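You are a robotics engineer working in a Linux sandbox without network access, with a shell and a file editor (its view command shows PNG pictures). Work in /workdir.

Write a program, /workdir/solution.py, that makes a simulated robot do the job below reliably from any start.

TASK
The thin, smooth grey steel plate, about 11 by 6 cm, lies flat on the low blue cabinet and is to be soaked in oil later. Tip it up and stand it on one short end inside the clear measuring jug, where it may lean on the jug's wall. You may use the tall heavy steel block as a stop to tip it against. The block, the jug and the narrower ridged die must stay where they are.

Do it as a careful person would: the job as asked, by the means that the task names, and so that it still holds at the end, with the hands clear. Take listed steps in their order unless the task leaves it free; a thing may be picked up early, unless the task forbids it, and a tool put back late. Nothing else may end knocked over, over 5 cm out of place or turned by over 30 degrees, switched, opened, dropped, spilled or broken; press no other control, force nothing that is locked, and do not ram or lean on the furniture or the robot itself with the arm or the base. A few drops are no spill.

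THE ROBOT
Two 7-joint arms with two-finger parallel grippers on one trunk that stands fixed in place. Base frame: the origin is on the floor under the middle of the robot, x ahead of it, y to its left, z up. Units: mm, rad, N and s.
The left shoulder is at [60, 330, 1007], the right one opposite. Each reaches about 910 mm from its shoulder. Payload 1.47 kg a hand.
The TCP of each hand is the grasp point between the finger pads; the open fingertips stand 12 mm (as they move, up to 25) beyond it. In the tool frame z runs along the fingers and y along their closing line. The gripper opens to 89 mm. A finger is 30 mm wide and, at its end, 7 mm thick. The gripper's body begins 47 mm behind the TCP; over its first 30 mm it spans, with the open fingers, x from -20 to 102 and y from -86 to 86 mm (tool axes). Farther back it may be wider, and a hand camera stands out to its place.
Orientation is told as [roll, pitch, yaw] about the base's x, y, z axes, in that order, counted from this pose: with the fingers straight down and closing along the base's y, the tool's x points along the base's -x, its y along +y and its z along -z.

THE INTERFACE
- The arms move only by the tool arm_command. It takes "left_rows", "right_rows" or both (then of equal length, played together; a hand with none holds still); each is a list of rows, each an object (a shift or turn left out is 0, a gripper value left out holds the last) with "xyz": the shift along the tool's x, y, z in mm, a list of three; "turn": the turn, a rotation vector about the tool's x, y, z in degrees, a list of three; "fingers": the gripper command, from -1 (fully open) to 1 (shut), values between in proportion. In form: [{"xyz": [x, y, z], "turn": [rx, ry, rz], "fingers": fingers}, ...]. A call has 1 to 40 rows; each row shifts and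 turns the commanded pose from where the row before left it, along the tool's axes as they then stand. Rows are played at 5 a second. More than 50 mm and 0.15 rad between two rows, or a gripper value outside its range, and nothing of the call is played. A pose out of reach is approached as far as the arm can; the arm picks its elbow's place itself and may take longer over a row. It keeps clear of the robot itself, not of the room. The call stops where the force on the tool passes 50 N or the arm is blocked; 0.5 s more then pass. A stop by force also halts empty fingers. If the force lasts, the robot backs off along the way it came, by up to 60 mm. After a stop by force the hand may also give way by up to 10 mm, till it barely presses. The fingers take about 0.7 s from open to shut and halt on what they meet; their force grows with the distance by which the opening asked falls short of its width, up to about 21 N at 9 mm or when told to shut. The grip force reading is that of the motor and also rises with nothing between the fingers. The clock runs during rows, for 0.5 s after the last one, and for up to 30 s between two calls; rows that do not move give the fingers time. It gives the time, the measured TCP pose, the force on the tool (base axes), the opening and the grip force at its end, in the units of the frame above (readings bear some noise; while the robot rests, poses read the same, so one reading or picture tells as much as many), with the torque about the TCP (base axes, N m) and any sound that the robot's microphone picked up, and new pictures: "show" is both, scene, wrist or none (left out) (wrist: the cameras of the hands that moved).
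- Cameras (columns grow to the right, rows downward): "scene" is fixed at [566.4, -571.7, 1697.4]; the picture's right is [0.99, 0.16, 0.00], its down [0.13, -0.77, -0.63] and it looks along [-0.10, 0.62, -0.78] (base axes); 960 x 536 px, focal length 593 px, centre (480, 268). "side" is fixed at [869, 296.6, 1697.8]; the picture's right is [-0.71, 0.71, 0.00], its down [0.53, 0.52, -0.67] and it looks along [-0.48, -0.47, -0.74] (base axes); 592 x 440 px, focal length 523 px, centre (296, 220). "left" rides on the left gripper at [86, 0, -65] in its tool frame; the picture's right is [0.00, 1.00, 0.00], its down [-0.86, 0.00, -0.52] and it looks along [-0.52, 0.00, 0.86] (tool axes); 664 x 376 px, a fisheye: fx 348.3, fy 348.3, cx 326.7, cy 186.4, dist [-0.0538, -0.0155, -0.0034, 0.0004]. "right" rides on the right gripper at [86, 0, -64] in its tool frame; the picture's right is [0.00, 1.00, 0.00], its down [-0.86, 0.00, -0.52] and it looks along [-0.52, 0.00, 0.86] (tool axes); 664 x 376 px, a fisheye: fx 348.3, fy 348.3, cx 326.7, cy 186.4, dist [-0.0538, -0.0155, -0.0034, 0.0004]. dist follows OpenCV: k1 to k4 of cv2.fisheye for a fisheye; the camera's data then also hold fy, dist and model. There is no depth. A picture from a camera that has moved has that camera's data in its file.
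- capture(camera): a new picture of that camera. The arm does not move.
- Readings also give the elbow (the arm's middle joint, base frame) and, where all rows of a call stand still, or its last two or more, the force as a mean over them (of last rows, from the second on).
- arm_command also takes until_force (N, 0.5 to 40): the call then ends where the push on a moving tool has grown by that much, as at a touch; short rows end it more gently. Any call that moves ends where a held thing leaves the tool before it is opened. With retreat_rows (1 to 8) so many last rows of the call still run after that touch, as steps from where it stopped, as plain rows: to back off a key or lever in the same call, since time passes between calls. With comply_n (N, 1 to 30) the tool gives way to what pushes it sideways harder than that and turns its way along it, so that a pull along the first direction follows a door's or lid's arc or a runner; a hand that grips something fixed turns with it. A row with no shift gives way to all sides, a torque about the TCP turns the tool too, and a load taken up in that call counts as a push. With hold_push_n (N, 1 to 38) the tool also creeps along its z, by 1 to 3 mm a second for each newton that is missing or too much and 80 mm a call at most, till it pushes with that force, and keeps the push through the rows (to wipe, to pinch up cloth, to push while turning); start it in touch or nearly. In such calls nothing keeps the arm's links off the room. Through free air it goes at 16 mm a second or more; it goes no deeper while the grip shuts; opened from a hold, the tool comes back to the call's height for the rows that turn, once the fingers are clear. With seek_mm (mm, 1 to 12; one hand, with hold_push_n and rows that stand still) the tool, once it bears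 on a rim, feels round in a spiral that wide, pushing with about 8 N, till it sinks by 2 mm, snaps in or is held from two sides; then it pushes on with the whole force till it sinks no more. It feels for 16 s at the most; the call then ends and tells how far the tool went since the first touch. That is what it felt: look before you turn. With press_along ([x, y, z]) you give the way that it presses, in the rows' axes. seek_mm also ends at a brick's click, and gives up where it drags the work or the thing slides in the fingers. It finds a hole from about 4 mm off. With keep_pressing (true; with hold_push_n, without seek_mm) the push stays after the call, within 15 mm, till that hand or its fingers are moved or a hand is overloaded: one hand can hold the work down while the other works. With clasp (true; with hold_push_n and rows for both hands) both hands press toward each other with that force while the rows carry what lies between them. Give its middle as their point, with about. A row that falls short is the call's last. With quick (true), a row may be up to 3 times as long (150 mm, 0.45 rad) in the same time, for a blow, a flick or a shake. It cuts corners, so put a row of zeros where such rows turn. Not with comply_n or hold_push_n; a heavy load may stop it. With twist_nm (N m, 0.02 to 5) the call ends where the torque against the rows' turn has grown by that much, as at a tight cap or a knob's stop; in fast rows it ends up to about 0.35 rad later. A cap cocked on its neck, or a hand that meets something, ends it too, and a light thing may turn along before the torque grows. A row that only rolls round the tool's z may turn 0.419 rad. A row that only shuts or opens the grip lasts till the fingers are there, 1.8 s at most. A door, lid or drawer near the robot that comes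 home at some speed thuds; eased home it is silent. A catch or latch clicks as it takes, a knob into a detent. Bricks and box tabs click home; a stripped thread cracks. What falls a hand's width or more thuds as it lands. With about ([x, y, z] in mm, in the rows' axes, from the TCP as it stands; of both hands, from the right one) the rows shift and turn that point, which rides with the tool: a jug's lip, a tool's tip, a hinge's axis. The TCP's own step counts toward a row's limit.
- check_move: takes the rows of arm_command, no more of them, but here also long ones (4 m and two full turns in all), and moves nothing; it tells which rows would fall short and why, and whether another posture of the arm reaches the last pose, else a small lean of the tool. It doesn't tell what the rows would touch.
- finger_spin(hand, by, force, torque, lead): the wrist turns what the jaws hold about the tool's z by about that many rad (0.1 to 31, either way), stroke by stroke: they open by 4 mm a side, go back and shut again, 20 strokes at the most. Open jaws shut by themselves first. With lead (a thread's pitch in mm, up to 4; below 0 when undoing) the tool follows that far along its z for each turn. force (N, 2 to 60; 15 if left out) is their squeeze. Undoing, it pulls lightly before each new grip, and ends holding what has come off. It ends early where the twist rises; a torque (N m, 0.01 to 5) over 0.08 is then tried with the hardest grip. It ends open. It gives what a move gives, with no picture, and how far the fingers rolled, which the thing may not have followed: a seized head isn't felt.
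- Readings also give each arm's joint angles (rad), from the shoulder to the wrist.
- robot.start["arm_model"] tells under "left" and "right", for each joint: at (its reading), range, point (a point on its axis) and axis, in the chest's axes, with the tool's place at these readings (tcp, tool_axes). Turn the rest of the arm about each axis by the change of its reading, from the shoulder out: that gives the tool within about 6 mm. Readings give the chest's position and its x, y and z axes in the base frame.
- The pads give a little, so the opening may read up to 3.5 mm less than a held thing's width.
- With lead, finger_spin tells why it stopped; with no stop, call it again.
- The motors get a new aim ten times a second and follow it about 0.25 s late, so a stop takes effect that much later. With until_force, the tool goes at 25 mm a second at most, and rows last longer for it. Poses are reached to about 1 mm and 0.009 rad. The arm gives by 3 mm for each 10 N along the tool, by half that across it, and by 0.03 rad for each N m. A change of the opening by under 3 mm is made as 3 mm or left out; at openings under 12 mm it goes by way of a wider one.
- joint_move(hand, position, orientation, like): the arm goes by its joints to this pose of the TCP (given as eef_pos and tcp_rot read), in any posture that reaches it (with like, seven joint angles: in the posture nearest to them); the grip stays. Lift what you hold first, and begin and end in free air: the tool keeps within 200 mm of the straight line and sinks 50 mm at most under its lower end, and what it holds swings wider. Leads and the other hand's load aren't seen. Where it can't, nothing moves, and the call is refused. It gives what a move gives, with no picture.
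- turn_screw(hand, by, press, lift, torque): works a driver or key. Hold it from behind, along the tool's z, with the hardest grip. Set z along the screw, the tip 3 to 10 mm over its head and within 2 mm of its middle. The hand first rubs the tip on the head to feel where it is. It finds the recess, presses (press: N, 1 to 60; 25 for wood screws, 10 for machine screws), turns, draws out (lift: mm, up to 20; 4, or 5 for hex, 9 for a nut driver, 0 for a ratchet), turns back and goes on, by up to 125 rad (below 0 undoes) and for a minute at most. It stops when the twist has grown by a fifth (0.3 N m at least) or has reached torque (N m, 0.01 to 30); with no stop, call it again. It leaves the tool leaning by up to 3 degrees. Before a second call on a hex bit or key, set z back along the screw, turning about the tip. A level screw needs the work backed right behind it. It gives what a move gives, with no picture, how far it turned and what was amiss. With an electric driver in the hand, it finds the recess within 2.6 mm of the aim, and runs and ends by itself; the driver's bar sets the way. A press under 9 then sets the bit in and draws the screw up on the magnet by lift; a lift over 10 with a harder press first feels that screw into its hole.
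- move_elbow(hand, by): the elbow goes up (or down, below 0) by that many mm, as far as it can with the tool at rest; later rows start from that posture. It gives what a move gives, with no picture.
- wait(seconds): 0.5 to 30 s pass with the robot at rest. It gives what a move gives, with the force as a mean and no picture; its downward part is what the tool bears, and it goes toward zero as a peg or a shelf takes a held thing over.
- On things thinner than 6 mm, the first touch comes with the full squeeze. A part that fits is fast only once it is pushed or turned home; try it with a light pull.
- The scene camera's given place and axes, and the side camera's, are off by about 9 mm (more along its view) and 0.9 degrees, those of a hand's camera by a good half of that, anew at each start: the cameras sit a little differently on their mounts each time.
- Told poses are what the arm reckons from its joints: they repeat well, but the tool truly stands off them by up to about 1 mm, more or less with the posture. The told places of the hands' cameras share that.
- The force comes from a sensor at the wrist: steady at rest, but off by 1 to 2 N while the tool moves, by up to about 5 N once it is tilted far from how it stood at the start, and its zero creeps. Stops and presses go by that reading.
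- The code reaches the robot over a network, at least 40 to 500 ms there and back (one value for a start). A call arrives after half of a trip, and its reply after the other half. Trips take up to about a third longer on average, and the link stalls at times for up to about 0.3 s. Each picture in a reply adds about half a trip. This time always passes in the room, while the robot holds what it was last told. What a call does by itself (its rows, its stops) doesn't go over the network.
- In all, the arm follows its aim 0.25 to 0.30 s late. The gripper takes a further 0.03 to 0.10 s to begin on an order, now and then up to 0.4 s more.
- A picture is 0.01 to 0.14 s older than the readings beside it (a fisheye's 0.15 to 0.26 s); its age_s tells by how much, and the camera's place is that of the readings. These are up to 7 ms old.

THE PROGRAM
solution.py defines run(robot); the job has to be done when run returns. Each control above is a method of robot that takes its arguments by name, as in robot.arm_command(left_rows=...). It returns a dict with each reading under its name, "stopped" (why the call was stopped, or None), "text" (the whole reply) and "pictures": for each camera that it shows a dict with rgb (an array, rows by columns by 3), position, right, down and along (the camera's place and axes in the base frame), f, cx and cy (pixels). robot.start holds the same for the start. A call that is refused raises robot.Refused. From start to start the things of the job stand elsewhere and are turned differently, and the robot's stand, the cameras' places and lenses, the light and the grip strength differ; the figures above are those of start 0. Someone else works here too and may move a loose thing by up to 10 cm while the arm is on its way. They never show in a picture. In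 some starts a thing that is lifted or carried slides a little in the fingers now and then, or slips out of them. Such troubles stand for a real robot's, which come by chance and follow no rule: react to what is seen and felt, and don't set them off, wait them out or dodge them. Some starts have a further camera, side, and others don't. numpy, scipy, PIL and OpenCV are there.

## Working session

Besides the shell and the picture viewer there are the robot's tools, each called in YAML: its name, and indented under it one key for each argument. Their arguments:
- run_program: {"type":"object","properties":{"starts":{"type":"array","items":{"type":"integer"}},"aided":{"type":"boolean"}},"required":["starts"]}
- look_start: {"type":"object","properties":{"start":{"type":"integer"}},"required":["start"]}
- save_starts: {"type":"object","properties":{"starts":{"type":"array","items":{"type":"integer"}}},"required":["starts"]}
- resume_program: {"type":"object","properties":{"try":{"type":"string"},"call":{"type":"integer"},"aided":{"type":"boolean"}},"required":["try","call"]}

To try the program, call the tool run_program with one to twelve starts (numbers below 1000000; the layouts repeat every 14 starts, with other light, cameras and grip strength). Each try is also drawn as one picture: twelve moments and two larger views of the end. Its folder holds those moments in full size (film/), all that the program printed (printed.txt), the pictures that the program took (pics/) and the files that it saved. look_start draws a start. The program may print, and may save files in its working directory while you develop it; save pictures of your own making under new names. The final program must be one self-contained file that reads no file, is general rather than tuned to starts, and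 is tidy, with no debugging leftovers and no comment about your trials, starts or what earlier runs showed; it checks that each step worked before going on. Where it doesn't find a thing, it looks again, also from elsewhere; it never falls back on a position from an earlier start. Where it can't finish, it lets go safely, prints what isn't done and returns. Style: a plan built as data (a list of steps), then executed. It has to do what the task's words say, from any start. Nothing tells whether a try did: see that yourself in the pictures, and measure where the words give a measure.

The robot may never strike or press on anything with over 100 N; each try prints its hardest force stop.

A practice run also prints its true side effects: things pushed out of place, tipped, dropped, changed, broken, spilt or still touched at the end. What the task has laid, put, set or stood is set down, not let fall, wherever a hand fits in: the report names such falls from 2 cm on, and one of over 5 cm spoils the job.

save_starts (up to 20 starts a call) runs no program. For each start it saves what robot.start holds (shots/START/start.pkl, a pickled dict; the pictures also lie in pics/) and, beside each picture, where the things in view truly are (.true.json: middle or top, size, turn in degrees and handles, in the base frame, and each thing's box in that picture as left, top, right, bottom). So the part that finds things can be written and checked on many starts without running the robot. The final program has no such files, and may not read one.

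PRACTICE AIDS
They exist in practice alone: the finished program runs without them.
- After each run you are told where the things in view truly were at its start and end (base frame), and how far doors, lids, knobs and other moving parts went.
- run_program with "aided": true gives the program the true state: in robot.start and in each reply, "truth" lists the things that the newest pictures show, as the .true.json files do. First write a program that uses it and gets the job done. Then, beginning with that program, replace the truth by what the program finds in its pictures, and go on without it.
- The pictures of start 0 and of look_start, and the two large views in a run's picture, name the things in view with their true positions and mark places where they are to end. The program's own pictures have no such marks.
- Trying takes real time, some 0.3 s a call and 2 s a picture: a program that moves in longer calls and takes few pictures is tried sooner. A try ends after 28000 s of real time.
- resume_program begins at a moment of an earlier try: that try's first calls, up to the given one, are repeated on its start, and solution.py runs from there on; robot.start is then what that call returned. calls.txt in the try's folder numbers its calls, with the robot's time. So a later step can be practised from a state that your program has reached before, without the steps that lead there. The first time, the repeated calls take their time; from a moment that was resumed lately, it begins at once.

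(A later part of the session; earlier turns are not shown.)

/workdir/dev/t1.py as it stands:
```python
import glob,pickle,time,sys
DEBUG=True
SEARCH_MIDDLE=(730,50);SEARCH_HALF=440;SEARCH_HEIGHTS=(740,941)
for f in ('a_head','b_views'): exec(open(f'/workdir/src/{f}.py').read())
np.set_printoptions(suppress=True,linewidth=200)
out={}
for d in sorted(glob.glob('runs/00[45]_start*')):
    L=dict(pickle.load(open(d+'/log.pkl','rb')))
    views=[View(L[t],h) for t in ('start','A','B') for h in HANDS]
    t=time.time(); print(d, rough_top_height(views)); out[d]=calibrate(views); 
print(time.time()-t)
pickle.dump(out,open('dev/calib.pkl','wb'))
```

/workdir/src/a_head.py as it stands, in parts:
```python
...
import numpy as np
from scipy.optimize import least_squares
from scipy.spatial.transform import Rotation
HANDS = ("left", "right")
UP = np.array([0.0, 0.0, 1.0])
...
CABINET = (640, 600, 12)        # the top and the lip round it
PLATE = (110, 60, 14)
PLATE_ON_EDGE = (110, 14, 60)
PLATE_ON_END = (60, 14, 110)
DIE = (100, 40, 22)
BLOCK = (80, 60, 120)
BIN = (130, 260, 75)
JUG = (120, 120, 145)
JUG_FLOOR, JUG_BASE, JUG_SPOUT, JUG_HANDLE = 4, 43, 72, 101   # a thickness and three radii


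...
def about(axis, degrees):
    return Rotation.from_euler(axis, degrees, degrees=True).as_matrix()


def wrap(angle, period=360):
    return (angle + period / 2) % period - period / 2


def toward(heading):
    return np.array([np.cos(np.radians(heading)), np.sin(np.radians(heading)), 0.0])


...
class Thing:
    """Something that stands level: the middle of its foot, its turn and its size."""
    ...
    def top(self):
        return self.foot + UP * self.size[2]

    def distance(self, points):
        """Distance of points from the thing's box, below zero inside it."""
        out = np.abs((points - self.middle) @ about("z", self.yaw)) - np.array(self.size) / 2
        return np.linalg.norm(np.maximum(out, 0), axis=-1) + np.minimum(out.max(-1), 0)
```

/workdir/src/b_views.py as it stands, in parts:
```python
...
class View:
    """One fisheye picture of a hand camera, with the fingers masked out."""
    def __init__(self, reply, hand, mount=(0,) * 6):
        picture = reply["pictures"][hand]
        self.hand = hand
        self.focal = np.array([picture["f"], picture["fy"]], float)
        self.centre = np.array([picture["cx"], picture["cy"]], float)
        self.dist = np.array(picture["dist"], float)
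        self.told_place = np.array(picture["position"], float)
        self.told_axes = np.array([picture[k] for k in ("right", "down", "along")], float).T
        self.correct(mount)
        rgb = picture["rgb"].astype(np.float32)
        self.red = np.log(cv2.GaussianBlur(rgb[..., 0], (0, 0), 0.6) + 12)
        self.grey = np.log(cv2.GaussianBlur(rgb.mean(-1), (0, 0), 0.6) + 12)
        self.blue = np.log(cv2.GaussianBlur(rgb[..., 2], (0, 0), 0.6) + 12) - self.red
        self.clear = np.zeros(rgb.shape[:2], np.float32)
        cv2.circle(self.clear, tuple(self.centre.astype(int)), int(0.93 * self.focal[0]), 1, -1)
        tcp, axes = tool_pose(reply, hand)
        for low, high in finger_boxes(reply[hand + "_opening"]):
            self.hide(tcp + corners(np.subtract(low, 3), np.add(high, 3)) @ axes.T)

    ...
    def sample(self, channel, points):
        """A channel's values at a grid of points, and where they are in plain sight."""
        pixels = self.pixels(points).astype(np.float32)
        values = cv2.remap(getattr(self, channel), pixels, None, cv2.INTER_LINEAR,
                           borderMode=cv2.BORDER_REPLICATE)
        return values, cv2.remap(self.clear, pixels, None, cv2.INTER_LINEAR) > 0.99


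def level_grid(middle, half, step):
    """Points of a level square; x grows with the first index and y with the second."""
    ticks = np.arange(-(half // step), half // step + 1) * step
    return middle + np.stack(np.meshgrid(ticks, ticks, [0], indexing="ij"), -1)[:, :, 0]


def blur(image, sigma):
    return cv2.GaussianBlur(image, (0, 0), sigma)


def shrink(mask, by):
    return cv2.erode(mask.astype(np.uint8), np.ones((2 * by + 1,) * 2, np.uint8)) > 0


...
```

run_program:
  starts: [14,15,16,17,18,19,6,21,22,10]
  aided: true

```text
start 14: the program ran to its end; ended at 18 s after 5 calls; force stops 0; side effects: none; picture: runs/006_start14/film.png
truly, at the start (base frame, mm): steel plate middle [738.0, -204.0, 847.0], turned -34.0 degrees; oil jug middle [524.0, 32.0, 912.0], turned 167.0 degrees; steel block middle [520.0, 170.0, 900.0], turned 0.0 degrees; rolling die middle [584.0, -135.0, 851.0], turned -3.0 degrees
truly, at the end (base frame, mm): steel plate middle [738.0, -204.0, 847.0], turned -34.0 degrees; oil jug middle [524.0, 32.0, 912.0], turned 167.0 degrees; rolling die middle [584.0, -135.0, 851.0], turned -3.0 degrees; steel block middle [520.0, 170.0, 900.0], turned 0.0 degrees; M10 screw blank middle [927.0, -165.0, 868.0], turned 0.0 degrees; M10 screw blank middle [927.0, -90.0, 868.0], turned 0.0 degrees; parts bin middle [955.0, -90.0, 877.0], turned 0.0 degrees; M10 screw blank middle [983.0, -165.0, 868.0], turned 0.0 degrees; roller cabinet dies drawer middle [802.0, -82.0, 690.0], slid to 0.0 (shut 0.0, open 360.0); M10 screw blank middle [927.0, -15.0, 868.0], turned 0.0 degrees; M10 screw blank middle [983.0, -90.0, 868.0], turned 0.0 degrees; M10 screw blank middle [983.0, -15.0, 868.0], turned 0.0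 degrees
truly, parts that move: roller cabinet dies drawer slides from 0 (shut) to 360 (open) mm: 0 at the start, 0 to 0 on the way, 0 at the end

start 15: the program ran to its end; ended at 18 s after 5 calls; force stops 0; side effects: none; picture: runs/006_start15/film.png
truly, at the start (base frame, mm): steel plate middle [725.0, -157.0, 847.0], turned -64.0 degrees; oil jug middle [711.0, 256.0, 912.0], turned 168.0 degrees; rolling die middle [509.0, -135.0, 851.0], turned -3.0 degrees
truly, at the end (base frame, mm): steel plate middle [725.0, -157.0, 847.0], turned -64.0 degrees; oil jug middle [711.0, 256.0, 912.0], turned 168.0 degrees; rolling die middle [509.0, -135.0, 851.0], turned -3.0 degrees; steel block middle [520.0, 170.0, 900.0], turned 0.0 degrees; M10 screw blank middle [927.0, -165.0, 868.0], turned 0.0 degrees; M10 screw blank middle [927.0, -90.0, 868.0], turned 0.0 degrees; parts bin middle [955.0, -90.0, 877.0], turned 0.0 degrees; M10 screw blank middle [927.0, -15.0, 868.0], turned 0.0 degrees; roller cabinet dies drawer middle [802.0, -82.0, 690.0], slid to 0.0 (shut 0.0, open 360.0); M10 screw blank middle [983.0, -165.0, 868.0], turned 0.0 degrees; M10 screw blank middle [983.0, -90.0, 868.0], turned 0.0 degrees; M10 screw blank middle [983.0, -15.0, 868.0], turned 0.0 degrees
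truly, parts that move: roller cabinet dies drawer slides from 0 (shut) to 360 (open) mm: 0 at the start, 0 to 0 on the way, 0 at the end

start 16: the program ran to its end; ended at 20 s after 5 calls; force stops 0; side effects: none; picture: runs/006_start16/film.png
truly, at the start (base frame, mm): steel plate middle [751.0, -94.0, 847.0], turned -112.0 degrees; oil jug middle [820.0, 300.0, 912.0], turned -7.0 degrees; steel block middle [520.0, 220.0, 900.0], turned 0.0 degrees
truly, at the end (base frame, mm): steel plate middle [751.0, -94.0, 847.0], turned -112.0 degrees; oil jug middle [820.0, 300.0, 912.0], turned -7.0 degrees; rolling die middle [609.0, -85.0, 851.0], turned -3.0 degrees; M10 screw blank middle [927.0, -115.0, 868.0], turned 0.0 degrees; M10 screw blank middle [927.0, -40.0, 868.0], turned 0.0 degrees; parts bin middle [955.0, -40.0, 877.0], turned 0.0 degrees; M10 screw blank middle [927.0, 35.0, 868.0], turned 0.0 degrees; roller cabinet dies drawer middle [802.0, -32.0, 690.0], slid to 0.0 (shut 0.0, open 360.0); M10 screw blank middle [983.0, -115.0, 868.0], turned 0.0 degrees; M10 screw blank middle [983.0, -40.0, 868.0], turned 0.0 degrees; steel block middle [520.0, 220.0, 900.0], turned 0.0 degrees; M10 screw blank middle [983.0, 35.0, 868.0], turned 0.0 degrees
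truly, parts that move: roller cabinet dies drawer slides from 0 (shut) to 360 (open) mm: 0 at the start, 0 to 0 on the way, 0 at the end

start 17: the program ran to its end; ended at 18 s after 5 calls; force stops 0; side effects: none; picture: runs/006_start17/film.png
truly, at the start (base frame, mm): steel plate middle [785.0, -155.0, 847.0], turned -20.0 degrees; oil jug middle [563.0, 43.0, 912.0], turned 169.0 degrees; steel block middle [520.0, 220.0, 900.0], turned 0.0 degrees
truly, at the end (base frame, mm): steel plate middle [785.0, -155.0, 847.0], turned -20.0 degrees; oil jug middle [563.0, 43.0, 912.0], turned 169.0 degrees; rolling die middle [550.0, -173.0, 851.0], turned -3.0 degrees; M10 screw blank middle [927.0, -115.0, 868.0], turned 0.0 degrees; steel block middle [520.0, 220.0, 900.0], turned 0.0 degrees; M10 screw blank middle [927.0, -40.0, 868.0], turned 0.0 degrees; M10 screw blank middle [983.0, -115.0, 868.0], turned 0.0 degrees; parts bin middle [955.0, -40.0, 877.0], turned 0.0 degrees; M10 screw blank middle [927.0, 35.0, 868.0], turned 0.0 degrees; M10 screw blank middle [983.0, -40.0, 868.0], turned 0.0 degrees; roller cabinet dies drawer middle [802.0, -32.0, 690.0], slid to 0.0 (shut 0.0, open 360.0); M10 screw blank middle [983.0, 35.0, 868.0], turned 0.0 degrees
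truly, parts that move: roller cabinet dies drawer slides from 0 (shut) to 360 (open) mm: 0 at the start, 0 to 0 on the way, 0 at the end

start 18: the program ran to its end; ended at 17 s after 5 calls; force stops 0; side effects: none; picture: runs/006_start18/film.png
truly, at the start (base frame, mm): steel plate middle [739.0, -94.0, 847.0], turned 176.0 degrees; oil jug middle [765.0, 171.0, 912.0], turned -152.0 degrees; rolling die middle [600.0, -146.0, 851.0], turned -3.0 degrees
truly, at the end (base frame, mm): steel plate middle [739.0, -94.0, 847.0], turned 176.0 degrees; oil jug middle [765.0, 171.0, 912.0], turned -152.0 degrees; rolling die middle [600.0, -146.0, 851.0], turned -3.0 degrees; steel block middle [570.0, 220.0, 900.0], turned 0.0 degrees; M10 screw blank middle [977.0, -115.0, 868.0], turned 0.0 degrees; M10 screw blank middle [977.0, -40.0, 868.0], turned 0.0 degrees; M10 screw blank middle [977.0, 35.0, 868.0], turned 0.0 degrees; parts bin middle [1005.0, -40.0, 877.0], turned 0.0 degrees; M10 screw blank middle [1033.0, -115.0, 868.0], turned 0.0 degrees; M10 screw blank middle [1033.0, -40.0, 868.0], turned 0.0 degrees; M10 screw blank middle [1033.0, 35.0, 868.0], turned 0.0 degrees

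start 19: the program ran to its end; ended at 17 s after 5 calls; force stops 0; side effects: none; picture: runs/006_start19/film.png
truly, at the start (base frame, mm): steel plate middle [709.0, -130.0, 847.0], turned 170.0 degrees; oil jug middle [487.0, 0.0, 912.0], turned 179.0 degrees; steel block middle [520.0, 170.0, 900.0], turned 0.0 degrees; rolling die middle [550.0, -175.0, 851.0], turned -3.0 degrees
truly, at the end (base frame, mm): steel plate middle [709.0, -130.0, 847.0], turned 170.0 degrees; oil jug middle [487.0, 0.0, 912.0], turned 179.0 degrees; rolling die middle [550.0, -175.0, 851.0], turned -3.0 degrees; steel block middle [520.0, 170.0, 900.0], turned 0.0 degrees; M10 screw blank middle [927.0, -165.0, 868.0], turned 0.0 degrees; M10 screw blank middle [927.0, -90.0, 868.0], turned 0.0 degrees; M10 screw blank middle [927.0, -15.0, 868.0], turned 0.0 degrees; parts bin middle [955.0, -90.0, 877.0], turned 0.0 degrees; M10 screw blank middle [983.0, -165.0, 868.0], turned 0.0 degrees; M10 screw blank middle [983.0, -90.0, 868.0], turned 0.0 degrees; M10 screw blank middle [983.0, -15.0, 868.0], turned 0.0 degrees

start 6: the program ran to its end; ended at 19 s after 5 calls; force stops 0; side effects: none; picture: runs/006_start6/film.png
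truly, at the start (base frame, mm): steel plate middle [769.0, -151.0, 847.0], turned 125.0 degrees; oil jug middle [683.0, 75.0, 912.0], turned -113.0 degrees; steel block middle [520.0, 170.0, 900.0], turned 0.0 degrees; rolling die middle [478.0, -135.0, 851.0], turned -3.0 degrees
truly, at the end (base frame, mm): steel plate middle [769.0, -151.0, 847.0], turned 125.0 degrees; oil jug middle [683.0, 75.0, 912.0], turned -113.0 degrees; M10 screw blank middle [927.0, -165.0, 868.0], turned 0.0 degrees; rolling die middle [478.0, -135.0, 851.0], turned -3.0 degrees; M10 screw blank middle [927.0, -90.0, 868.0], turned 0.0 degrees; steel block middle [520.0, 170.0, 900.0], turned 0.0 degrees; parts bin middle [955.0, -90.0, 877.0], turned 0.0 degrees; M10 screw blank middle [927.0, -15.0, 868.0], turned 0.0 degrees; M10 screw blank middle [983.0, -165.0, 868.0], turned 0.0 degrees; M10 screw blank middle [983.0, -90.0, 868.0], turned 0.0 degrees; roller cabinet dies drawer middle [802.0, -82.0, 690.0], slid to 0.0 (shut 0.0, open 360.0); M10 screw blank middle [983.0, -15.0, 868.0], turned 0.0 degrees
truly, parts that move: roller cabinet dies drawer slides from 0 (shut) to 360 (open) mm: 0 at the start, 0 to 0 on the way, 0 at the end

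start 21: the program ran to its end; ended at 17 s after 5 calls; force stops 0; side effects: none; picture: runs/006_start21/film.png
truly, at the start (base frame, mm): steel plate middle [786.0, -143.0, 847.0], turned 46.0 degrees; oil jug middle [746.0, 51.0, 912.0], turned -150.0 degrees
truly, at the end (base frame, mm): steel plate middle [786.0, -143.0, 847.0], turned 46.0 degrees; oil jug middle [746.0, 51.0, 912.0], turned -150.0 degrees; rolling die middle [550.0, -162.0, 851.0], turned -3.0 degrees; M10 screw blank middle [927.0, -115.0, 868.0], turned 0.0 degrees; M10 screw blank middle [927.0, -40.0, 868.0], turned 0.0 degrees; parts bin middle [955.0, -40.0, 877.0], turned 0.0 degrees; M10 screw blank middle [983.0, -115.0, 868.0], turned 0.0 degrees; M10 screw blank middle [927.0, 35.0, 868.0], turned 0.0 degrees; M10 screw blank middle [983.0, -40.0, 868.0], turned 0.0 degrees; roller cabinet dies drawer middle [802.0, -32.0, 690.0], slid to 0.0 (shut 0.0, open 360.0); steel block middle [520.0, 220.0, 900.0], turned 0.0 degrees; M10 screw blank middle [983.0, 35.0, 868.0], turned 0.0 degrees
truly, parts that move: roller cabinet dies drawer slides from 0 (shut) to 360 (open) mm: 0 at the start, 0 to 0 on the way, 0 at the end

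start 22: the program ran to its end; ended at 17 s after 5 calls; force stops 0; side effects: none; picture: runs/006_start22/film.png
truly, at the start (base frame, mm): steel plate middle [763.0, -149.0, 847.0], turned 72.0 degrees; oil jug middle [679.0, 44.0, 912.0], turned -127.0 degrees; steel block middle [520.0, 220.0, 900.0], turned 0.0 degrees
truly, at the end (base frame, mm): steel plate middle [763.0, -149.0, 847.0], turned 72.0 degrees; oil jug middle [679.0, 44.0, 912.0], turned -127.0 degrees; rolling die middle [550.0, -135.0, 851.0], turned -3.0 degrees; M10 screw blank middle [927.0, -115.0, 868.0], turned 0.0 degrees; M10 screw blank middle [927.0, -40.0, 868.0], turned 0.0 degrees; steel block middle [520.0, 220.0, 900.0], turned 0.0 degrees; parts bin middle [955.0, -40.0, 877.0], turned 0.0 degrees; M10 screw blank middle [983.0, -115.0, 868.0], turned 0.0 degrees; M10 screw blank middle [927.0, 35.0, 868.0], turned 0.0 degrees; M10 screw blank middle [983.0, -40.0, 868.0], turned 0.0 degrees; roller cabinet dies drawer middle [802.0, -32.0, 690.0], slid to 0.0 (shut 0.0, open 360.0); M10 screw blank middle [983.0, 35.0, 868.0], turned 0.0 degrees
truly, parts that move: roller cabinet dies drawer slides from 0 (shut) to 360 (open) mm: 0 at the start, 0 to 0 on the way, 0 at the end

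start 10: the program ran to its end; ended at 18 s after 5 calls; force stops 0; side effects: none; picture: runs/006_start10/film.png
truly, at the start (base frame, mm): steel plate middle [704.0, -100.0, 847.0], turned 81.0 degrees; oil jug middle [681.0, 156.0, 912.0], turned 8.0 degrees; rolling die middle [550.0, -127.0, 851.0], turned -3.0 degrees
truly, at the end (base frame, mm): steel plate middle [704.0, -100.0, 847.0], turned 81.0 degrees; oil jug middle [681.0, 156.0, 912.0], turned 8.0 degrees; rolling die middle [550.0, -127.0, 851.0], turned -3.0 degrees; steel block middle [520.0, 270.0, 900.0], turned 0.0 degrees; M10 screw blank middle [927.0, -65.0, 868.0], turned 0.0 degrees; M10 screw blank middle [927.0, 10.0, 868.0], turned 0.0 degrees; roller cabinet dies drawer middle [802.0, 18.0, 690.0], slid to 0.0 (shut 0.0, open 360.0); parts bin middle [955.0, 10.0, 877.0], turned 0.0 degrees; M10 screw blank middle [983.0, -65.0, 868.0], turned 0.0 degrees; M10 screw blank middle [927.0, 85.0, 868.0], turned 0.0 degrees; M10 screw blank middle [983.0, 10.0, 868.0], turned 0.0 degrees; M10 screw blank middle [983.0, 85.0, 868.0], turned 0.0 degrees
truly, parts that move: roller cabinet dies drawer slides from 0 (shut) to 360 (open) mm: 0 at the start, 0 to 0 on the way, 0 at the end
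```

```bash
cd /workdir; sed -i "s#runs/00\[45\]_start#runs/006_start#; s/('start','A','B')/('start','A','B','D')/" dev/t1.py; python3 dev/t1.py | grep -v "calib 3"; cat > dev/t3.py <<'EOF'
import glob,pickle,time,sys
DEBUG=False
SEARCH_MIDDLE=(730,50);SEARCH_HALF=440;SEARCH_HEIGHTS=(740,941)
for f in ('a_head','b_views'): exec(open(f'/workdir/src/{f}.py').read())
cal=pickle.load(open('dev/calib.pkl','rb'))
ims=[];acc=[]
for d in sorted(cal):
    L=dict(pickle.load(open(d+'/log.pkl','rb'))); m,z=cal[d]
    T={o['name']:o for r in L.values() for o in r['truth']}
    j=T['oil jug']; J=np.array(j['centre'])-14*toward(j['yaw'])
    v=View(L['Cjug'],'left',m['left'])
    row=[]
    for hz in (145,2):
        g=level_grid(np.zeros(3),110,.5)@about('z',j['yaw']).T+[J[0],J[1],z+hz]
        a,s=v.sample('red',g); row.append(a-blur(a,30))
    acc.append(row)
acc=np.array(acc)
im=np.hstack([acc[0,0],acc[3,0],np.median(acc[:,0],0),np.median(acc[:,1],0)])
cv2.imwrite('dev/v.png',np.clip(128+im*300,0,255).astype(np.uint8))
from scipy.ndimage import map_coordinates
M=np.median(acc[:,0],0); r=np.arange(50,80,.25)
for a in list(range(0,181,30))+list(range(130,181,5)):
    p=sum(map_coordinates(M,[220+2*r*np.cos(np.radians(s*a)),220+2*r*np.sin(np.radians(s*a))],order=1) for s in(1,-1))
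    print(a,r[p.argmax()],end='; ')
M=np.median(acc[:,1],0); r=np.arange(34,54,1.)
print(np.round([np.mean(map_coordinates(M,[220+2*q*np.cos(np.arange(0,6.28,.05)),220+2*q*np.sin(np.arange(0,6.28,.05))],order=1)) for q in r],2))
EOF
python3 dev/t3.py
```

```text
runs/006_start10 836.0
  calib 2.0 1994 med 0.53 [  3.3   0.1   0.1  -0.    0.1  -0.3   1.2   3.1  -8.3   0.    0.2  -0.4 840.7]
runs/006_start14 844.0
  calib 2.0 2084 med 0.39 [ -0.6  -0.   -3.7  -0.2   0.7  -0.    1.   -0.3  10.7   0.1   0.2   0.1 839.4]
runs/006_start15 844.0
  calib 2.0 1648 med 0.35 [ -1.1  -1.7   4.8  -0.2   0.5   0.3   1.    7.4  -0.4  -0.7  -0.   -0.  840. ]
runs/006_start16 844.0
  calib 2.0 2113 med 0.46 [ -0.7  -0.2  -1.   -0.2  -0.3   0.2   0.1   2.3   1.5   0.2  -0.3  -0.1 840.3]
runs/006_start17 844.0
  calib 2.0 2379 med 0.48 [  5.3   4.3  -1.4  -0.4  -0.2   0.    0.8   0.1  -0.9  -0.1   0.1   0.  841. ]
runs/006_start18 852.0
  calib 2.0 2117 med 0.54 [ -4.6  -0.2   3.6  -0.5   0.5   0.1  -1.9   4.5   2.4  -0.4   0.3   0.5 839.2]
runs/006_start19 852.0
  calib 2.0 2570 med 0.47 [ -2.7   1.4  -2.3   0.1  -0.2   0.5  -1.    2.7  14.   -0.7  -0.1   0.1 840.1]
runs/006_start21 844.0
  calib 2.0 1962 med 0.25 [  0.3   0.2 -11.    0.2   0.1   0.3   0.4  -2.8  -4.7   0.    0.4   0.6 840.2]
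runs/006_start22 844.0
  calib 2.0 1443 med 0.27 [  7.4  -2.2  -5.2   0.   -0.2  -0.6   1.7  -1.3   3.1  -0.1   0.   -0.3 839.2]
runs/006_start6 836.0
  calib 2.0 1583 med 0.31 [ -3.    2.   -5.9   0.    0.    0.2   4.    3.2   7.6   0.2   0.3  -0.1 839.7]
3.1047143936157227
0 68.5; 30 58.25; 60 58.25; 90 58.5; 120 58.75; 150 60.0; 180 71.0; 130 59.25; 135 59.25; 140 59.25; 145 59.5; 150 60.0; 155 60.75; 160 62.25; 165 64.25; 170 67.0; 175 69.75; 180 71.0; [ 0.06  0.07  0.07  0.08  0.09  0.09  0.1   0.11  0.12  0.14  0.15  0.17
  0.2   0.19  0.15  0.06 -0.05 -0.13 -0.16 -0.16]
```

View /workdir/dev/v.png

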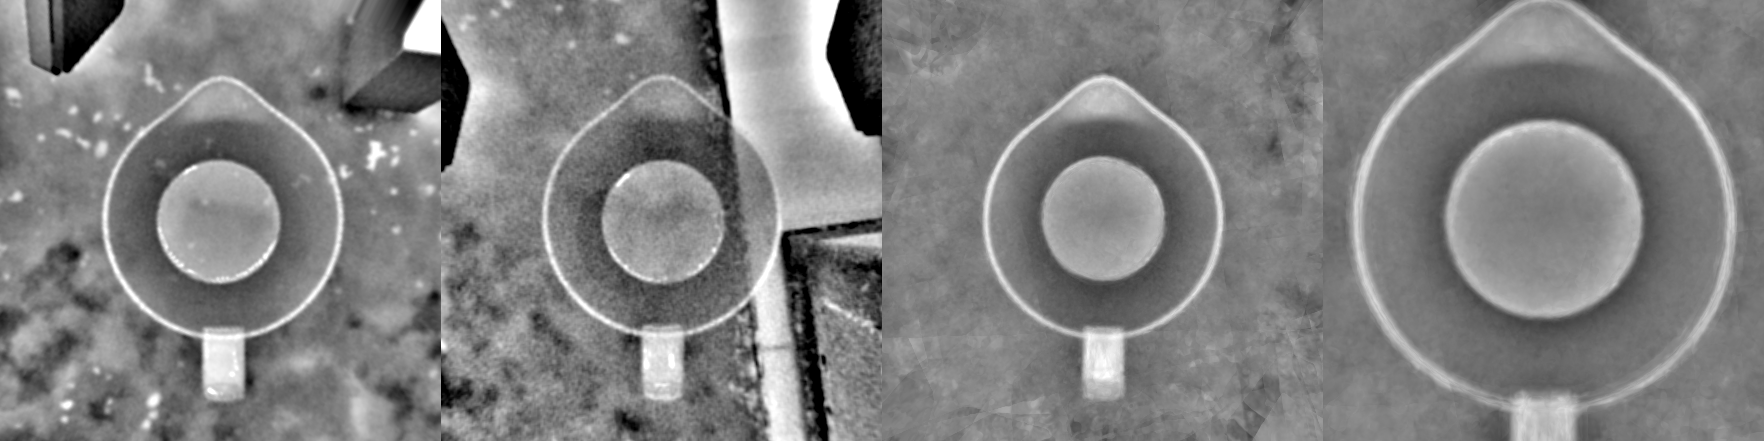

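```bash
cd /workdir; cat > src/c_find.py <<'EOF'
# ---------------------------------------------------------------- finding things

@dataclass(frozen=True)
class Outline:
    """The upper outline of a thing. Points and normals are complex, one row for each side."""
    size: tuple
    points: np.ndarray
    normals: np.ndarray
    channel: str
    order: int              # 1: a step from dark outside to light inside; 2: a thin light line
    period: float           # the turn after which it looks the same
    step: float             # the grain of the coarse search
    least: float            # the lowest score that counts as seen

    def placed(self, yaw):
        turn = np.exp(1j * np.radians(yaw))
        return self.points * turn, (self.normals * turn) ** self.order


def box_outline(size, channel="red", step=2.0, least=0.3):
    along = np.linspace(-0.9, 0.9, 14)
    square = np.array([(1 + 1j * along) * side for side in (1, 1j, -1, -1j)])
    points = square.real * size[0] / 2 + 1j * square.imag * size[1] / 2
    inward = -np.array([1, 1j, -1, -1j])[:, None] * np.ones(len(along))
    return Outline(size, points, inward, channel, 1, 180, step, least)


def rim_outline():
    """The jug's rim; the handle is at yaw 0 and the spout opposite."""
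    angles = np.arange(0, 360, 4.0)
    radii = JUG_RIM + (JUG_SPOUT - JUG_RIM) * np.exp(-((angles - 180) / 17.5) ** 2)
    points = radii * np.exp(1j * np.radians(angles))
    normals = 1j * (np.roll(points, 1) - np.roll(points, -1))
    return Outline(JUG, points[None], (normals / np.abs(normals))[None], "red", 2, 360, 1.5, 0.15)


def line_field(views, outline, grid):
    """Strength and direction of steps or thin lines on a level grid, averaged over the views."""
    step = grid[1, 0, 0] - grid[0, 0, 0]
    sigma = max(1.0, 1.3 / step)
    total, weights = 0, 0
    for view in views:
        values, seen = view.sample(outline.channel, grid)
        dx, dy = np.gradient(blur(values, sigma))
        if outline.order == 1:
            lines, usual = (dx + 1j * dy) * sigma, 0.05
        else:
            (dxx, dxy), (_, dyy) = np.gradient(dx), np.gradient(dy)
            lines, usual = (dyy - dxx - 2j * dxy) * sigma ** 2, 0.02
        ray = view.place - grid
        weight = shrink(seen, 1) * np.maximum(ray[..., 2], 0) / (ray ** 2).sum(-1)
        total, weights = total + weight * lines / np.hypot(np.abs(lines), usual), weights + weight
    return (total / np.maximum(weights, 1e-9)).astype(np.complex64), weights > 0


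def side_score(sides):
    """An outline is only as good as its weakest side allows."""
    return (np.mean(sides, 0) + np.min(sides, 0)) / 2


def search(views, outline, middle, half, allowed):
    """The best place and turn of an outline on a coarse grid."""
    step, radius = outline.step, np.abs(outline.points).max()
    edge = int(radius / step) + 1
    grid = level_grid(middle, (half // step + edge) * step, step)
    lines, _ = line_field(views, outline, grid)
    real, imag = np.ascontiguousarray(lines.real), np.ascontiguousarray(lines.imag)
    inner = grid[edge:-edge, edge:-edge]
    count, barred = len(inner), 9 * ~allowed(inner)
    best = (-np.inf, None, None)
    turn = np.degrees(1.5 * step / radius) if outline.order == 1 else 12
    for yaw in np.arange(0, outline.period, turn):
        sides = np.zeros((len(outline.points), count, count), np.float32)
        for side, points, normals in zip(sides, *outline.placed(yaw)):
            for point, normal in zip(points / step, normals / len(points)):
                i, j = edge + round(point.real), edge + round(point.imag)
                cv2.scaleAdd(real[i:i + count, j:j + count], normal.real, side, side)
                cv2.scaleAdd(imag[i:i + count, j:j + count], normal.imag, side, side)
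        scores = side_score(sides) - barred
        at = np.unravel_index(scores.argmax(), scores.shape)
        if scores[at] > best[0]:
            best = (scores[at], inner[at], yaw)
    return best[1:]


def polish(views, outline, place, yaw):
    """Refine a coarse fit; parts of the outline that are hidden do not count against it."""
    step, radius = outline.step / 3, np.abs(outline.points).max()
    grid = level_grid(place, radius + 5 * outline.step, step)
    lines, seen = line_field(views, outline, grid)

    def sides(guess):
        points, normals = outline.placed(yaw + np.degrees(guess[2] / radius))
        points = (points + complex(*guess[:2])) / step
        at = np.array([points.real, points.imag]) + len(grid) // 2
        fit = (map_coordinates(lines, at, order=1) * normals.conj()).real.mean(1)
        return fit, map_coordinates(seen, at, order=0).mean(1)

    guess = minimize(lambda g: -sides(g)[0].sum(), np.zeros(3), method="Nelder-Mead", options=dict(
        initial_simplex=np.vstack([np.zeros(3), np.eye(3) * outline.step]), xatol=0.05)).x
    fit, share = sides(guess)
    return Thing(place + [*guess[:2], -outline.size[2]], yaw + np.degrees(guess[2] / radius),
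                 outline.size, float(side_score(fit / np.maximum(share, 0.5))))


def find(views, outline, around, half, allowed=lambda points: np.ones(points.shape[:-1], bool)):
    """The thing with this outline that stands near a point of its support, or None."""
    place, yaw = search(views, outline, around + UP * outline.size[2], half, allowed)
    thing = polish(views, outline, place, yaw)
    return thing if thing.score >= outline.least or DEBUG else None


EOF
python3 - <<'EOF'
import re
p='/workdir/src/a_head.py'; s=open(p).read()
s=s.replace("JUG_FLOOR, JUG_BASE, JUG_SPOUT, JUG_HANDLE = 4, 43, 72, 101   # a thickness and three radii\n","""JUG_FLOOR = 4                   # thickness
JUG_INSIDE, JUG_RIM, JUG_SPOUT, JUG_HANDLE = 46, 58.5, 71, 101      # radii

# The room in front of the robot that is searched for the cabinet's top.
SEARCH_MIDDLE, SEARCH_HALF, SEARCH_HEIGHTS = (730, 50), 440, (740, 941)
""").replace("from scipy.optimize import least_squares","from scipy.ndimage import map_coordinates\nfrom scipy.optimize import least_squares, minimize")
open(p,'w').write(s)
p='/workdir/src/b_views.py'; s=open(p).read()
s=s.replace("""        self.grey = np.log(cv2.GaussianBlur(rgb.mean(-1), (0, 0), 0.6) + 12)
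""","""        self.paint = np.log(np.maximum(blur(rgb[..., 2] - rgb[..., 0], 0.6), 0) + 30)
""").replace("cv2.GaussianBlur(rgb[..., 0], (0, 0), 0.6)","blur(rgb[..., 0], 0.6)").replace("cv2.GaussianBlur(rgb[..., 2], (0, 0), 0.6)","blur(rgb[..., 2], 0.6)")
open(p,'w').write(s)
EOF
cat > dev/t4.py <<'EOF'
import glob,pickle,time,sys
DEBUG=True
for f in ('a_head','b_views','c_find'): exec(open(f'/workdir/src/{f}.py').read())
np.set_printoptions(suppress=True,linewidth=200)
cal=pickle.load(open('dev/calib.pkl','rb'))
def err(t,o,per=180):
    c=np.array(o['centre'])-(14*toward(o['yaw']) if 'jug' in o['name'] else 0)
    return '%5.1f %5.1f %5.1f s%.2f'%(*(t.foot-c)[:2],wrap(t.yaw-o['yaw'],per),t.score)
for d in sorted(cal):
    L=dict(pickle.load(open(d+'/log.pkl','rb'))); m,z=cal[d]
    T={o['name']:o for r in L.values() for o in r['truth']}
    views=[View(L[t],h,m[h]) for t in ('start','A','B','D') for h in HANDS]
    t0=time.time()
    cab=find(views,box_outline(CABINET,'paint',6),np.array([*SEARCH_MIDDLE,z]),150)
    on=lambda p: cab.distance(p*[1,1,0]+[0,0,z+6])<0
    F=lambda o,vs=views: find(vs,o,cab.foot,330,on)
    print(d[-7:],'cab',(cab.foot-T['steel block']['centre'])[:2].round(1),round(wrap(cab.yaw,180),1),round(cab.score,2),
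      '| bin',err(F(box_outline(BIN,'paint',3)),T['parts bin']),'| blk',err(F(box_outline(BLOCK)),T['steel block']),'| die',err(F(box_outline(DIE)),T['rolling die']))
    pl=F(box_outline(PLATE)); jug=F(rim_outline())
    print('        plate',err(pl,T['steel plate']),'| near',err(find([View(L['Cplate'],'right',m['right'])],box_outline(PLATE),pl.foot,130),T['steel plate']),
      '| jug',err(jug,T['oil jug'],360),'| near',err(find([View(L['Cjug'],'left',m['left'])],rim_outline(),jug.foot,130),T['oil jug'],360),
      '| false %.2f %.2f'%(F(box_outline(PLATE_ON_END)).score,F(box_outline(PLATE_ON_EDGE)).score), 't %.1f'%(time.time()-t0))
EOF
python3 dev/t4.py
```

```text
start10 cab [ 228.6 -151.9] 4.8 0.18 | bin  -2.0  10.2   0.3 s0.15 | blk  -0.7   0.3   1.2 s0.68 | die   1.7  -0.3   0.6 s0.92
        plate   1.1   0.4   0.5 s0.92 | near   1.3  -1.1   0.4 s0.95 | jug   0.2   0.5  -0.0 s0.88 | near  -0.4   1.3   1.6 s0.98 | false 0.29 0.27 t 3.4
start14 cab [ 226.7 -150.3] 5.5 0.23 | bin  -2.3  -8.3  -0.0 s0.11 | blk  -0.6  -1.0   0.0 s0.54 | die   0.0  -1.5   0.4 s0.89
        plate   0.7  -1.6  -0.3 s0.94 | near   0.4  -1.6  -0.2 s0.97 | jug   0.1  -0.5   1.3 s0.85 | near  -0.2  -0.5   0.1 s0.97 | false 0.52 0.23 t 3.3
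start15 cab [ 217.  -153.8] 4.5 0.16 | bin  -4.0  -3.8  -0.0 s0.31 | blk   1.0  -2.5   0.0 s0.68 | die   0.2  -1.3   0.1 s0.91
        plate  -0.2  -1.8  -0.6 s0.92 | near  -0.8  -3.0  -0.2 s0.97 | jug   0.5  -2.1   0.6 s0.77 | near   0.7  -1.1   0.7 s0.91 | false 0.44 0.24 t 3.1
start16 cab [ 224.7 -147.9] 5.7 0.24 | bin  -2.4   0.7   0.6 s0.27 | blk  -0.5   0.1   1.1 s0.57 | die   1.1   0.1   0.3 s0.87
        plate   0.7   0.3   0.5 s0.92 | near   2.2  -1.9   0.3 s0.95 | jug  -1.3   0.9  -0.0 s0.84 | near  -1.2   0.5  -0.3 s0.94 | false 0.22 0.25 t 3.2
start17 cab [ 226.9 -149.7] 5.8 0.2 | bin  -5.1   0.2   0.0 s0.38 | blk  -1.1  -1.7   0.0 s0.49 | die  -0.3   0.8   0.5 s0.93
        plate  -1.5   0.7  -0.5 s0.94 | near  -1.2   0.3  -0.1 s0.97 | jug  -0.7  -0.5  -0.4 s0.82 | near  -0.8  -0.1  -0.4 s0.96 | false 0.22 0.27 t 3.3
start18 cab [ 233.9 -148.3] 5.7 0.19 | bin  -5.1  -2.3  -0.0 s0.27 | blk  -0.1  -0.3   0.0 s0.67 | die  -0.8   0.6   0.3 s0.91
        plate  -1.3   0.2  -0.2 s0.91 | near  -1.5  -0.3  -0.1 s0.96 | jug  -0.2   0.2  -0.8 s0.89 | near  -0.1   0.1  -1.1 s0.97 | false 0.48 0.31 t 3.4
start19 cab [ 224.4 -147.9] 5.7 0.23 | bin  -4.7   2.1  -0.0 s0.37 | blk  -1.2  -0.7   0.5 s0.54 | die   0.0   1.3   0.5 s0.85
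        plate  -0.9   1.5   0.2 s0.91 | near   0.4  -1.0   0.6 s0.95 | jug   0.1   0.3  -0.2 s0.73 | near  -0.2  -0.3   1.9 s0.93 | false 0.50 0.26 t 3.3
start21 cab [ 233.2 -145.9] 7.1 0.2 | bin  -2.5  -1.2   0.4 s0.24 | blk  -0.3  -0.7   0.5 s0.50 | die   1.2  -0.6   0.5 s0.91
        plate   0.2  -0.3   0.5 s0.93 | near   0.4  -1.4   0.3 s0.96 | jug   0.9  -0.2   0.5 s0.87 | near   0.8  -0.7   1.8 s0.97 | false 0.22 0.20 t 3.5
start22 cab [ 222.8 -148.2] 5.5 0.22 | bin  -3.2  -6.2  -0.0 s0.13 | blk  -1.5   0.7   0.9 s0.51 | die   0.0   0.3   0.2 s0.90
        plate  -0.6   0.6   0.9 s0.90 | near   0.0  -1.0   0.6 s0.96 | jug   0.3   1.2  -0.9 s0.91 | near  -0.0   1.0   0.2 s0.98 | false 0.15 0.25 t 3.4
_start6 cab [ 228.1 -149.9] 5.4 0.23 | bin  -0.9   6.1   0.0 s0.01 | blk   0.7  -1.0  -0.0 s0.62 | die   0.5  -1.4  -0.1 s0.92
        plate   1.3  -1.9  -0.2 s0.90 | near   1.0  -2.6   0.2 s0.96 | jug   1.4  -0.3   0.3 s0.90 | near   0.7   0.1  -0.5 s0.96 | false 0.48 0.22 t 3.2
```

```bash
cd /workdir; cat > dev/t5.py <<'EOF'
import glob,pickle,time,sys
DEBUG=True
for f in ('a_head','b_views','c_find'): exec(open(f'/workdir/src/{f}.py').read())
np.set_printoptions(suppress=True,linewidth=200)
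cal=pickle.load(open('dev/calib.pkl','rb'))
def fused(hz,ch,mid,half):
    S=0;W=0
    for d in sorted(cal):
        L=dict(pickle.load(open(d+'/log.pkl','rb'))); m,z=cal[d]
        T={o['name']:o for r in L.values() for o in r['truth']}
        g=level_grid(np.array([*(np.array(T['steel block']['centre'][:2])+mid),z+hz]),half,1.)
        for v in [View(L[t],h,m[h]) for t in ('A','B','D') for h in HANDS]:
            a,s=v.sample(ch,g); S=S+a*s; W=W+s
    return S/np.maximum(W,1)
for hz in (0,6,12,18):
    a=fused(hz,'paint',[200,-135],380); gx,gy=np.gradient(a)
    px=gx[200:330].mean(0)*0; px=gx[:,420:620].mean(1); py=gy[100:400].mean(0)
    print(hz,'x',px[:150].argmax()-380,px[:150].max().round(2),px[600:].argmin()+220,px[600:].min().round(2),'y',py[:150].argmax()-380,py[:150].max().round(2),py[600:].argmin()+220,py[600:].min().round(2))
    if hz==12: A=a
B=fused(75,'paint',[435,-260],190); C=fused(75,'red',[435,-260],190)
n=lambda a:np.clip((a-np.percentile(a,1))/(np.percentile(a,99.5)-np.percentile(a,1))*255,0,255).astype(np.uint8)
cv2.imwrite('dev/v.png',np.hstack([n(A),np.vstack([n(B)[:380],n(C)])]))
print(B[:,150:230].mean(1)[115:135].round(2),B[:,150:230].mean(1)[245:265].round(2),B[160:220].mean(0)[50:70].round(2),B[160:220].mean(0)[310:330].round(2),sep='\n')
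EOF
python3 dev/t5.py
```

```text
0 x -313 0.11 327 -0.04 y -303 0.05 284 -0.03
6 x -311 0.11 323 -0.05 y -302 0.07 283 -0.05
12 x -308 0.12 318 -0.05 y -300 0.1 281 -0.07
18 x -306 0.11 313 -0.05 y -298 0.1 278 -0.07
[4.88 4.88 4.89 4.89 4.9  4.92 4.93 4.94 4.95 4.96 4.95 4.93 4.9  4.87 4.82 4.78 4.75 4.72 4.71 4.71]
[4.97 4.97 4.96 4.96 4.94 4.93 4.9  4.87 4.82 4.76 4.68 4.59 4.47 4.33 4.17 4.01 3.86 3.72 3.61 3.53]
[3.73 3.76 3.83 3.93 4.07 4.22 4.37 4.52 4.64 4.73 4.79 4.83 4.85 4.85 4.84 4.83 4.81 4.79 4.77 4.76]
[4.82 4.82 4.83 4.83 4.84 4.85 4.86 4.88 4.89 4.9  4.9  4.89 4.86 4.8  4.73 4.65 4.57 4.48 4.41 4.36]
```

View /workdir/dev/v.png

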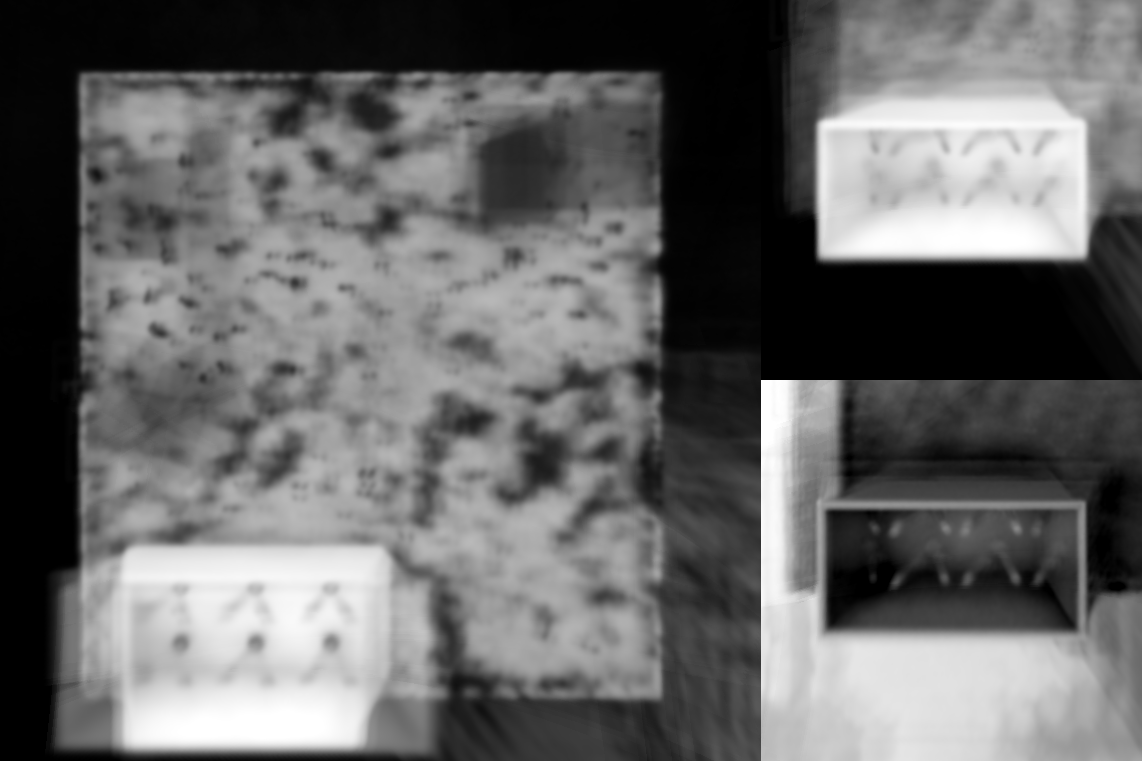

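```bash
cd /workdir; cat > dev/t6.py <<'EOF'
import glob,pickle,time,sys
DEBUG=True
for f in ('a_head','b_views','c_find'): exec(open(f'/workdir/src/{f}.py').read())
np.set_printoptions(suppress=True,linewidth=200)
cal=pickle.load(open('dev/calib.pkl','rb'))
def err(t,o,per=180):
    c=np.array(o['centre'])
    return '%5.1f %5.1f %5.1f s%.2f'%(*(t.foot-c)[:2],wrap(t.yaw-o['yaw'],per),t.score)
def whole(o,**k): return replace(o,points=o.points.reshape(1,-1),normals=o.normals.reshape(1,-1),**k)
for d in sorted(cal):
    L=dict(pickle.load(open(d+'/log.pkl','rb'))); m,z=cal[d]
    T={o['name']:o for r in L.values() for o in r['truth']}
    views=[View(L[t],h,m[h]) for t in ('start','A','B','D') for h in HANDS]
    cab=find(views,whole(box_outline((624,580,14),'paint',5)),np.array([*SEARCH_MIDDLE,z]),150)
    on=lambda p: cab.distance(p*[1,1,0]+[0,0,z+6])<0
    F=lambda o,vs=views: find(vs,o,cab.foot,330,on)
    print(d[-7:],'cab',(cab.foot-T['steel block']['centre'])[:2].round(1),round(wrap(cab.yaw,180),1),round(cab.score,2),
      '| bin',err(F(whole(box_outline((136,266,75),'paint',3))),T['parts bin']),'| ',err(F(whole(box_outline((130,260,75),'red',2),order=2)),T['parts bin']))
# lip profile from the close view in start 14
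d='runs/006_start14';L=dict(pickle.load(open(d+'/log.pkl','rb'))); m,z=cal[d]
for t in ('Cplate','B','A','D'):
  v=View(L[t],'right',m['right']); g=level_grid(np.array([690,-265,z+14.]),40,.5); a,s=v.sample('red',g); p=np.gradient(a.mean(0)); print(t,v.place.round(),'outer edge y',-305+p.argmin()/2)
t='B';v=View(L[t],'left',m['left']); a,s=v.sample('red',g); p=np.gradient(a.mean(0)); print(t,v.place.round(),'outer edge y',-305+p.argmin()/2)
EOF
python3 dev/t6.py
```

```text
start10 cab [ 205.  -144.4] 0.2 0.62 | bin  -0.1   1.6   0.0 s0.74 |   -0.7   3.0   0.1 s0.73
start14 cab [ 205.  -146.1] 0.1 0.6 | bin  -0.0  -1.0   0.0 s0.74 |   -0.4   0.6  -0.0 s0.75
start15 cab [ 205.5 -146.7] -0.0 0.47 | bin  -2.5  -1.6  -0.0 s0.73 |    1.9  -1.0  -0.3 s0.71
start16 cab [ 205.7 -144. ] 0.2 0.61 | bin  -0.4   2.0   0.1 s0.77 |   -1.0   3.0   0.3 s0.67
start17 cab [ 203.5 -144.1] 0.2 0.61 | bin  -3.5   0.9  -0.0 s0.77 |   -3.8   2.2  -0.3 s0.71
start18 cab [ 203.7 -145. ] 0.0 0.61 | bin  -3.3  -0.0  -0.0 s0.76 |   -3.1  -0.4   0.3 s0.63
start19 cab [ 203.6 -143.3] 0.0 0.6 | bin  -3.4   2.7   0.0 s0.76 |   -1.3   0.6  -0.2 s0.68
start21 cab [ 205.5 -145.1] 0.2 0.61 | bin  -1.5   0.9   0.0 s0.76 |   -1.1   2.3  -0.0 s0.68
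start22 cab [ 205.1 -143.4] 0.0 0.59 | bin  -1.2   1.6  -0.0 s0.77 |   -1.9  -1.4  -0.2 s0.64
_start6 cab [ 206.4 -145. ] -0.0 0.61 | bin   1.4  -1.0  -0.0 s0.74 |    1.1   0.3   0.0 s0.80
Cplate [ 679. -223. 1079.] outer edge y -266.5
B [ 718. -124. 1262.] outer edge y -264.0
A [ 603. -181. 1298.] outer edge y -264.0
D [ 598. -112. 1249.] outer edge y -263.5
B [ 736.  193. 1295.] outer edge y -263.0
```

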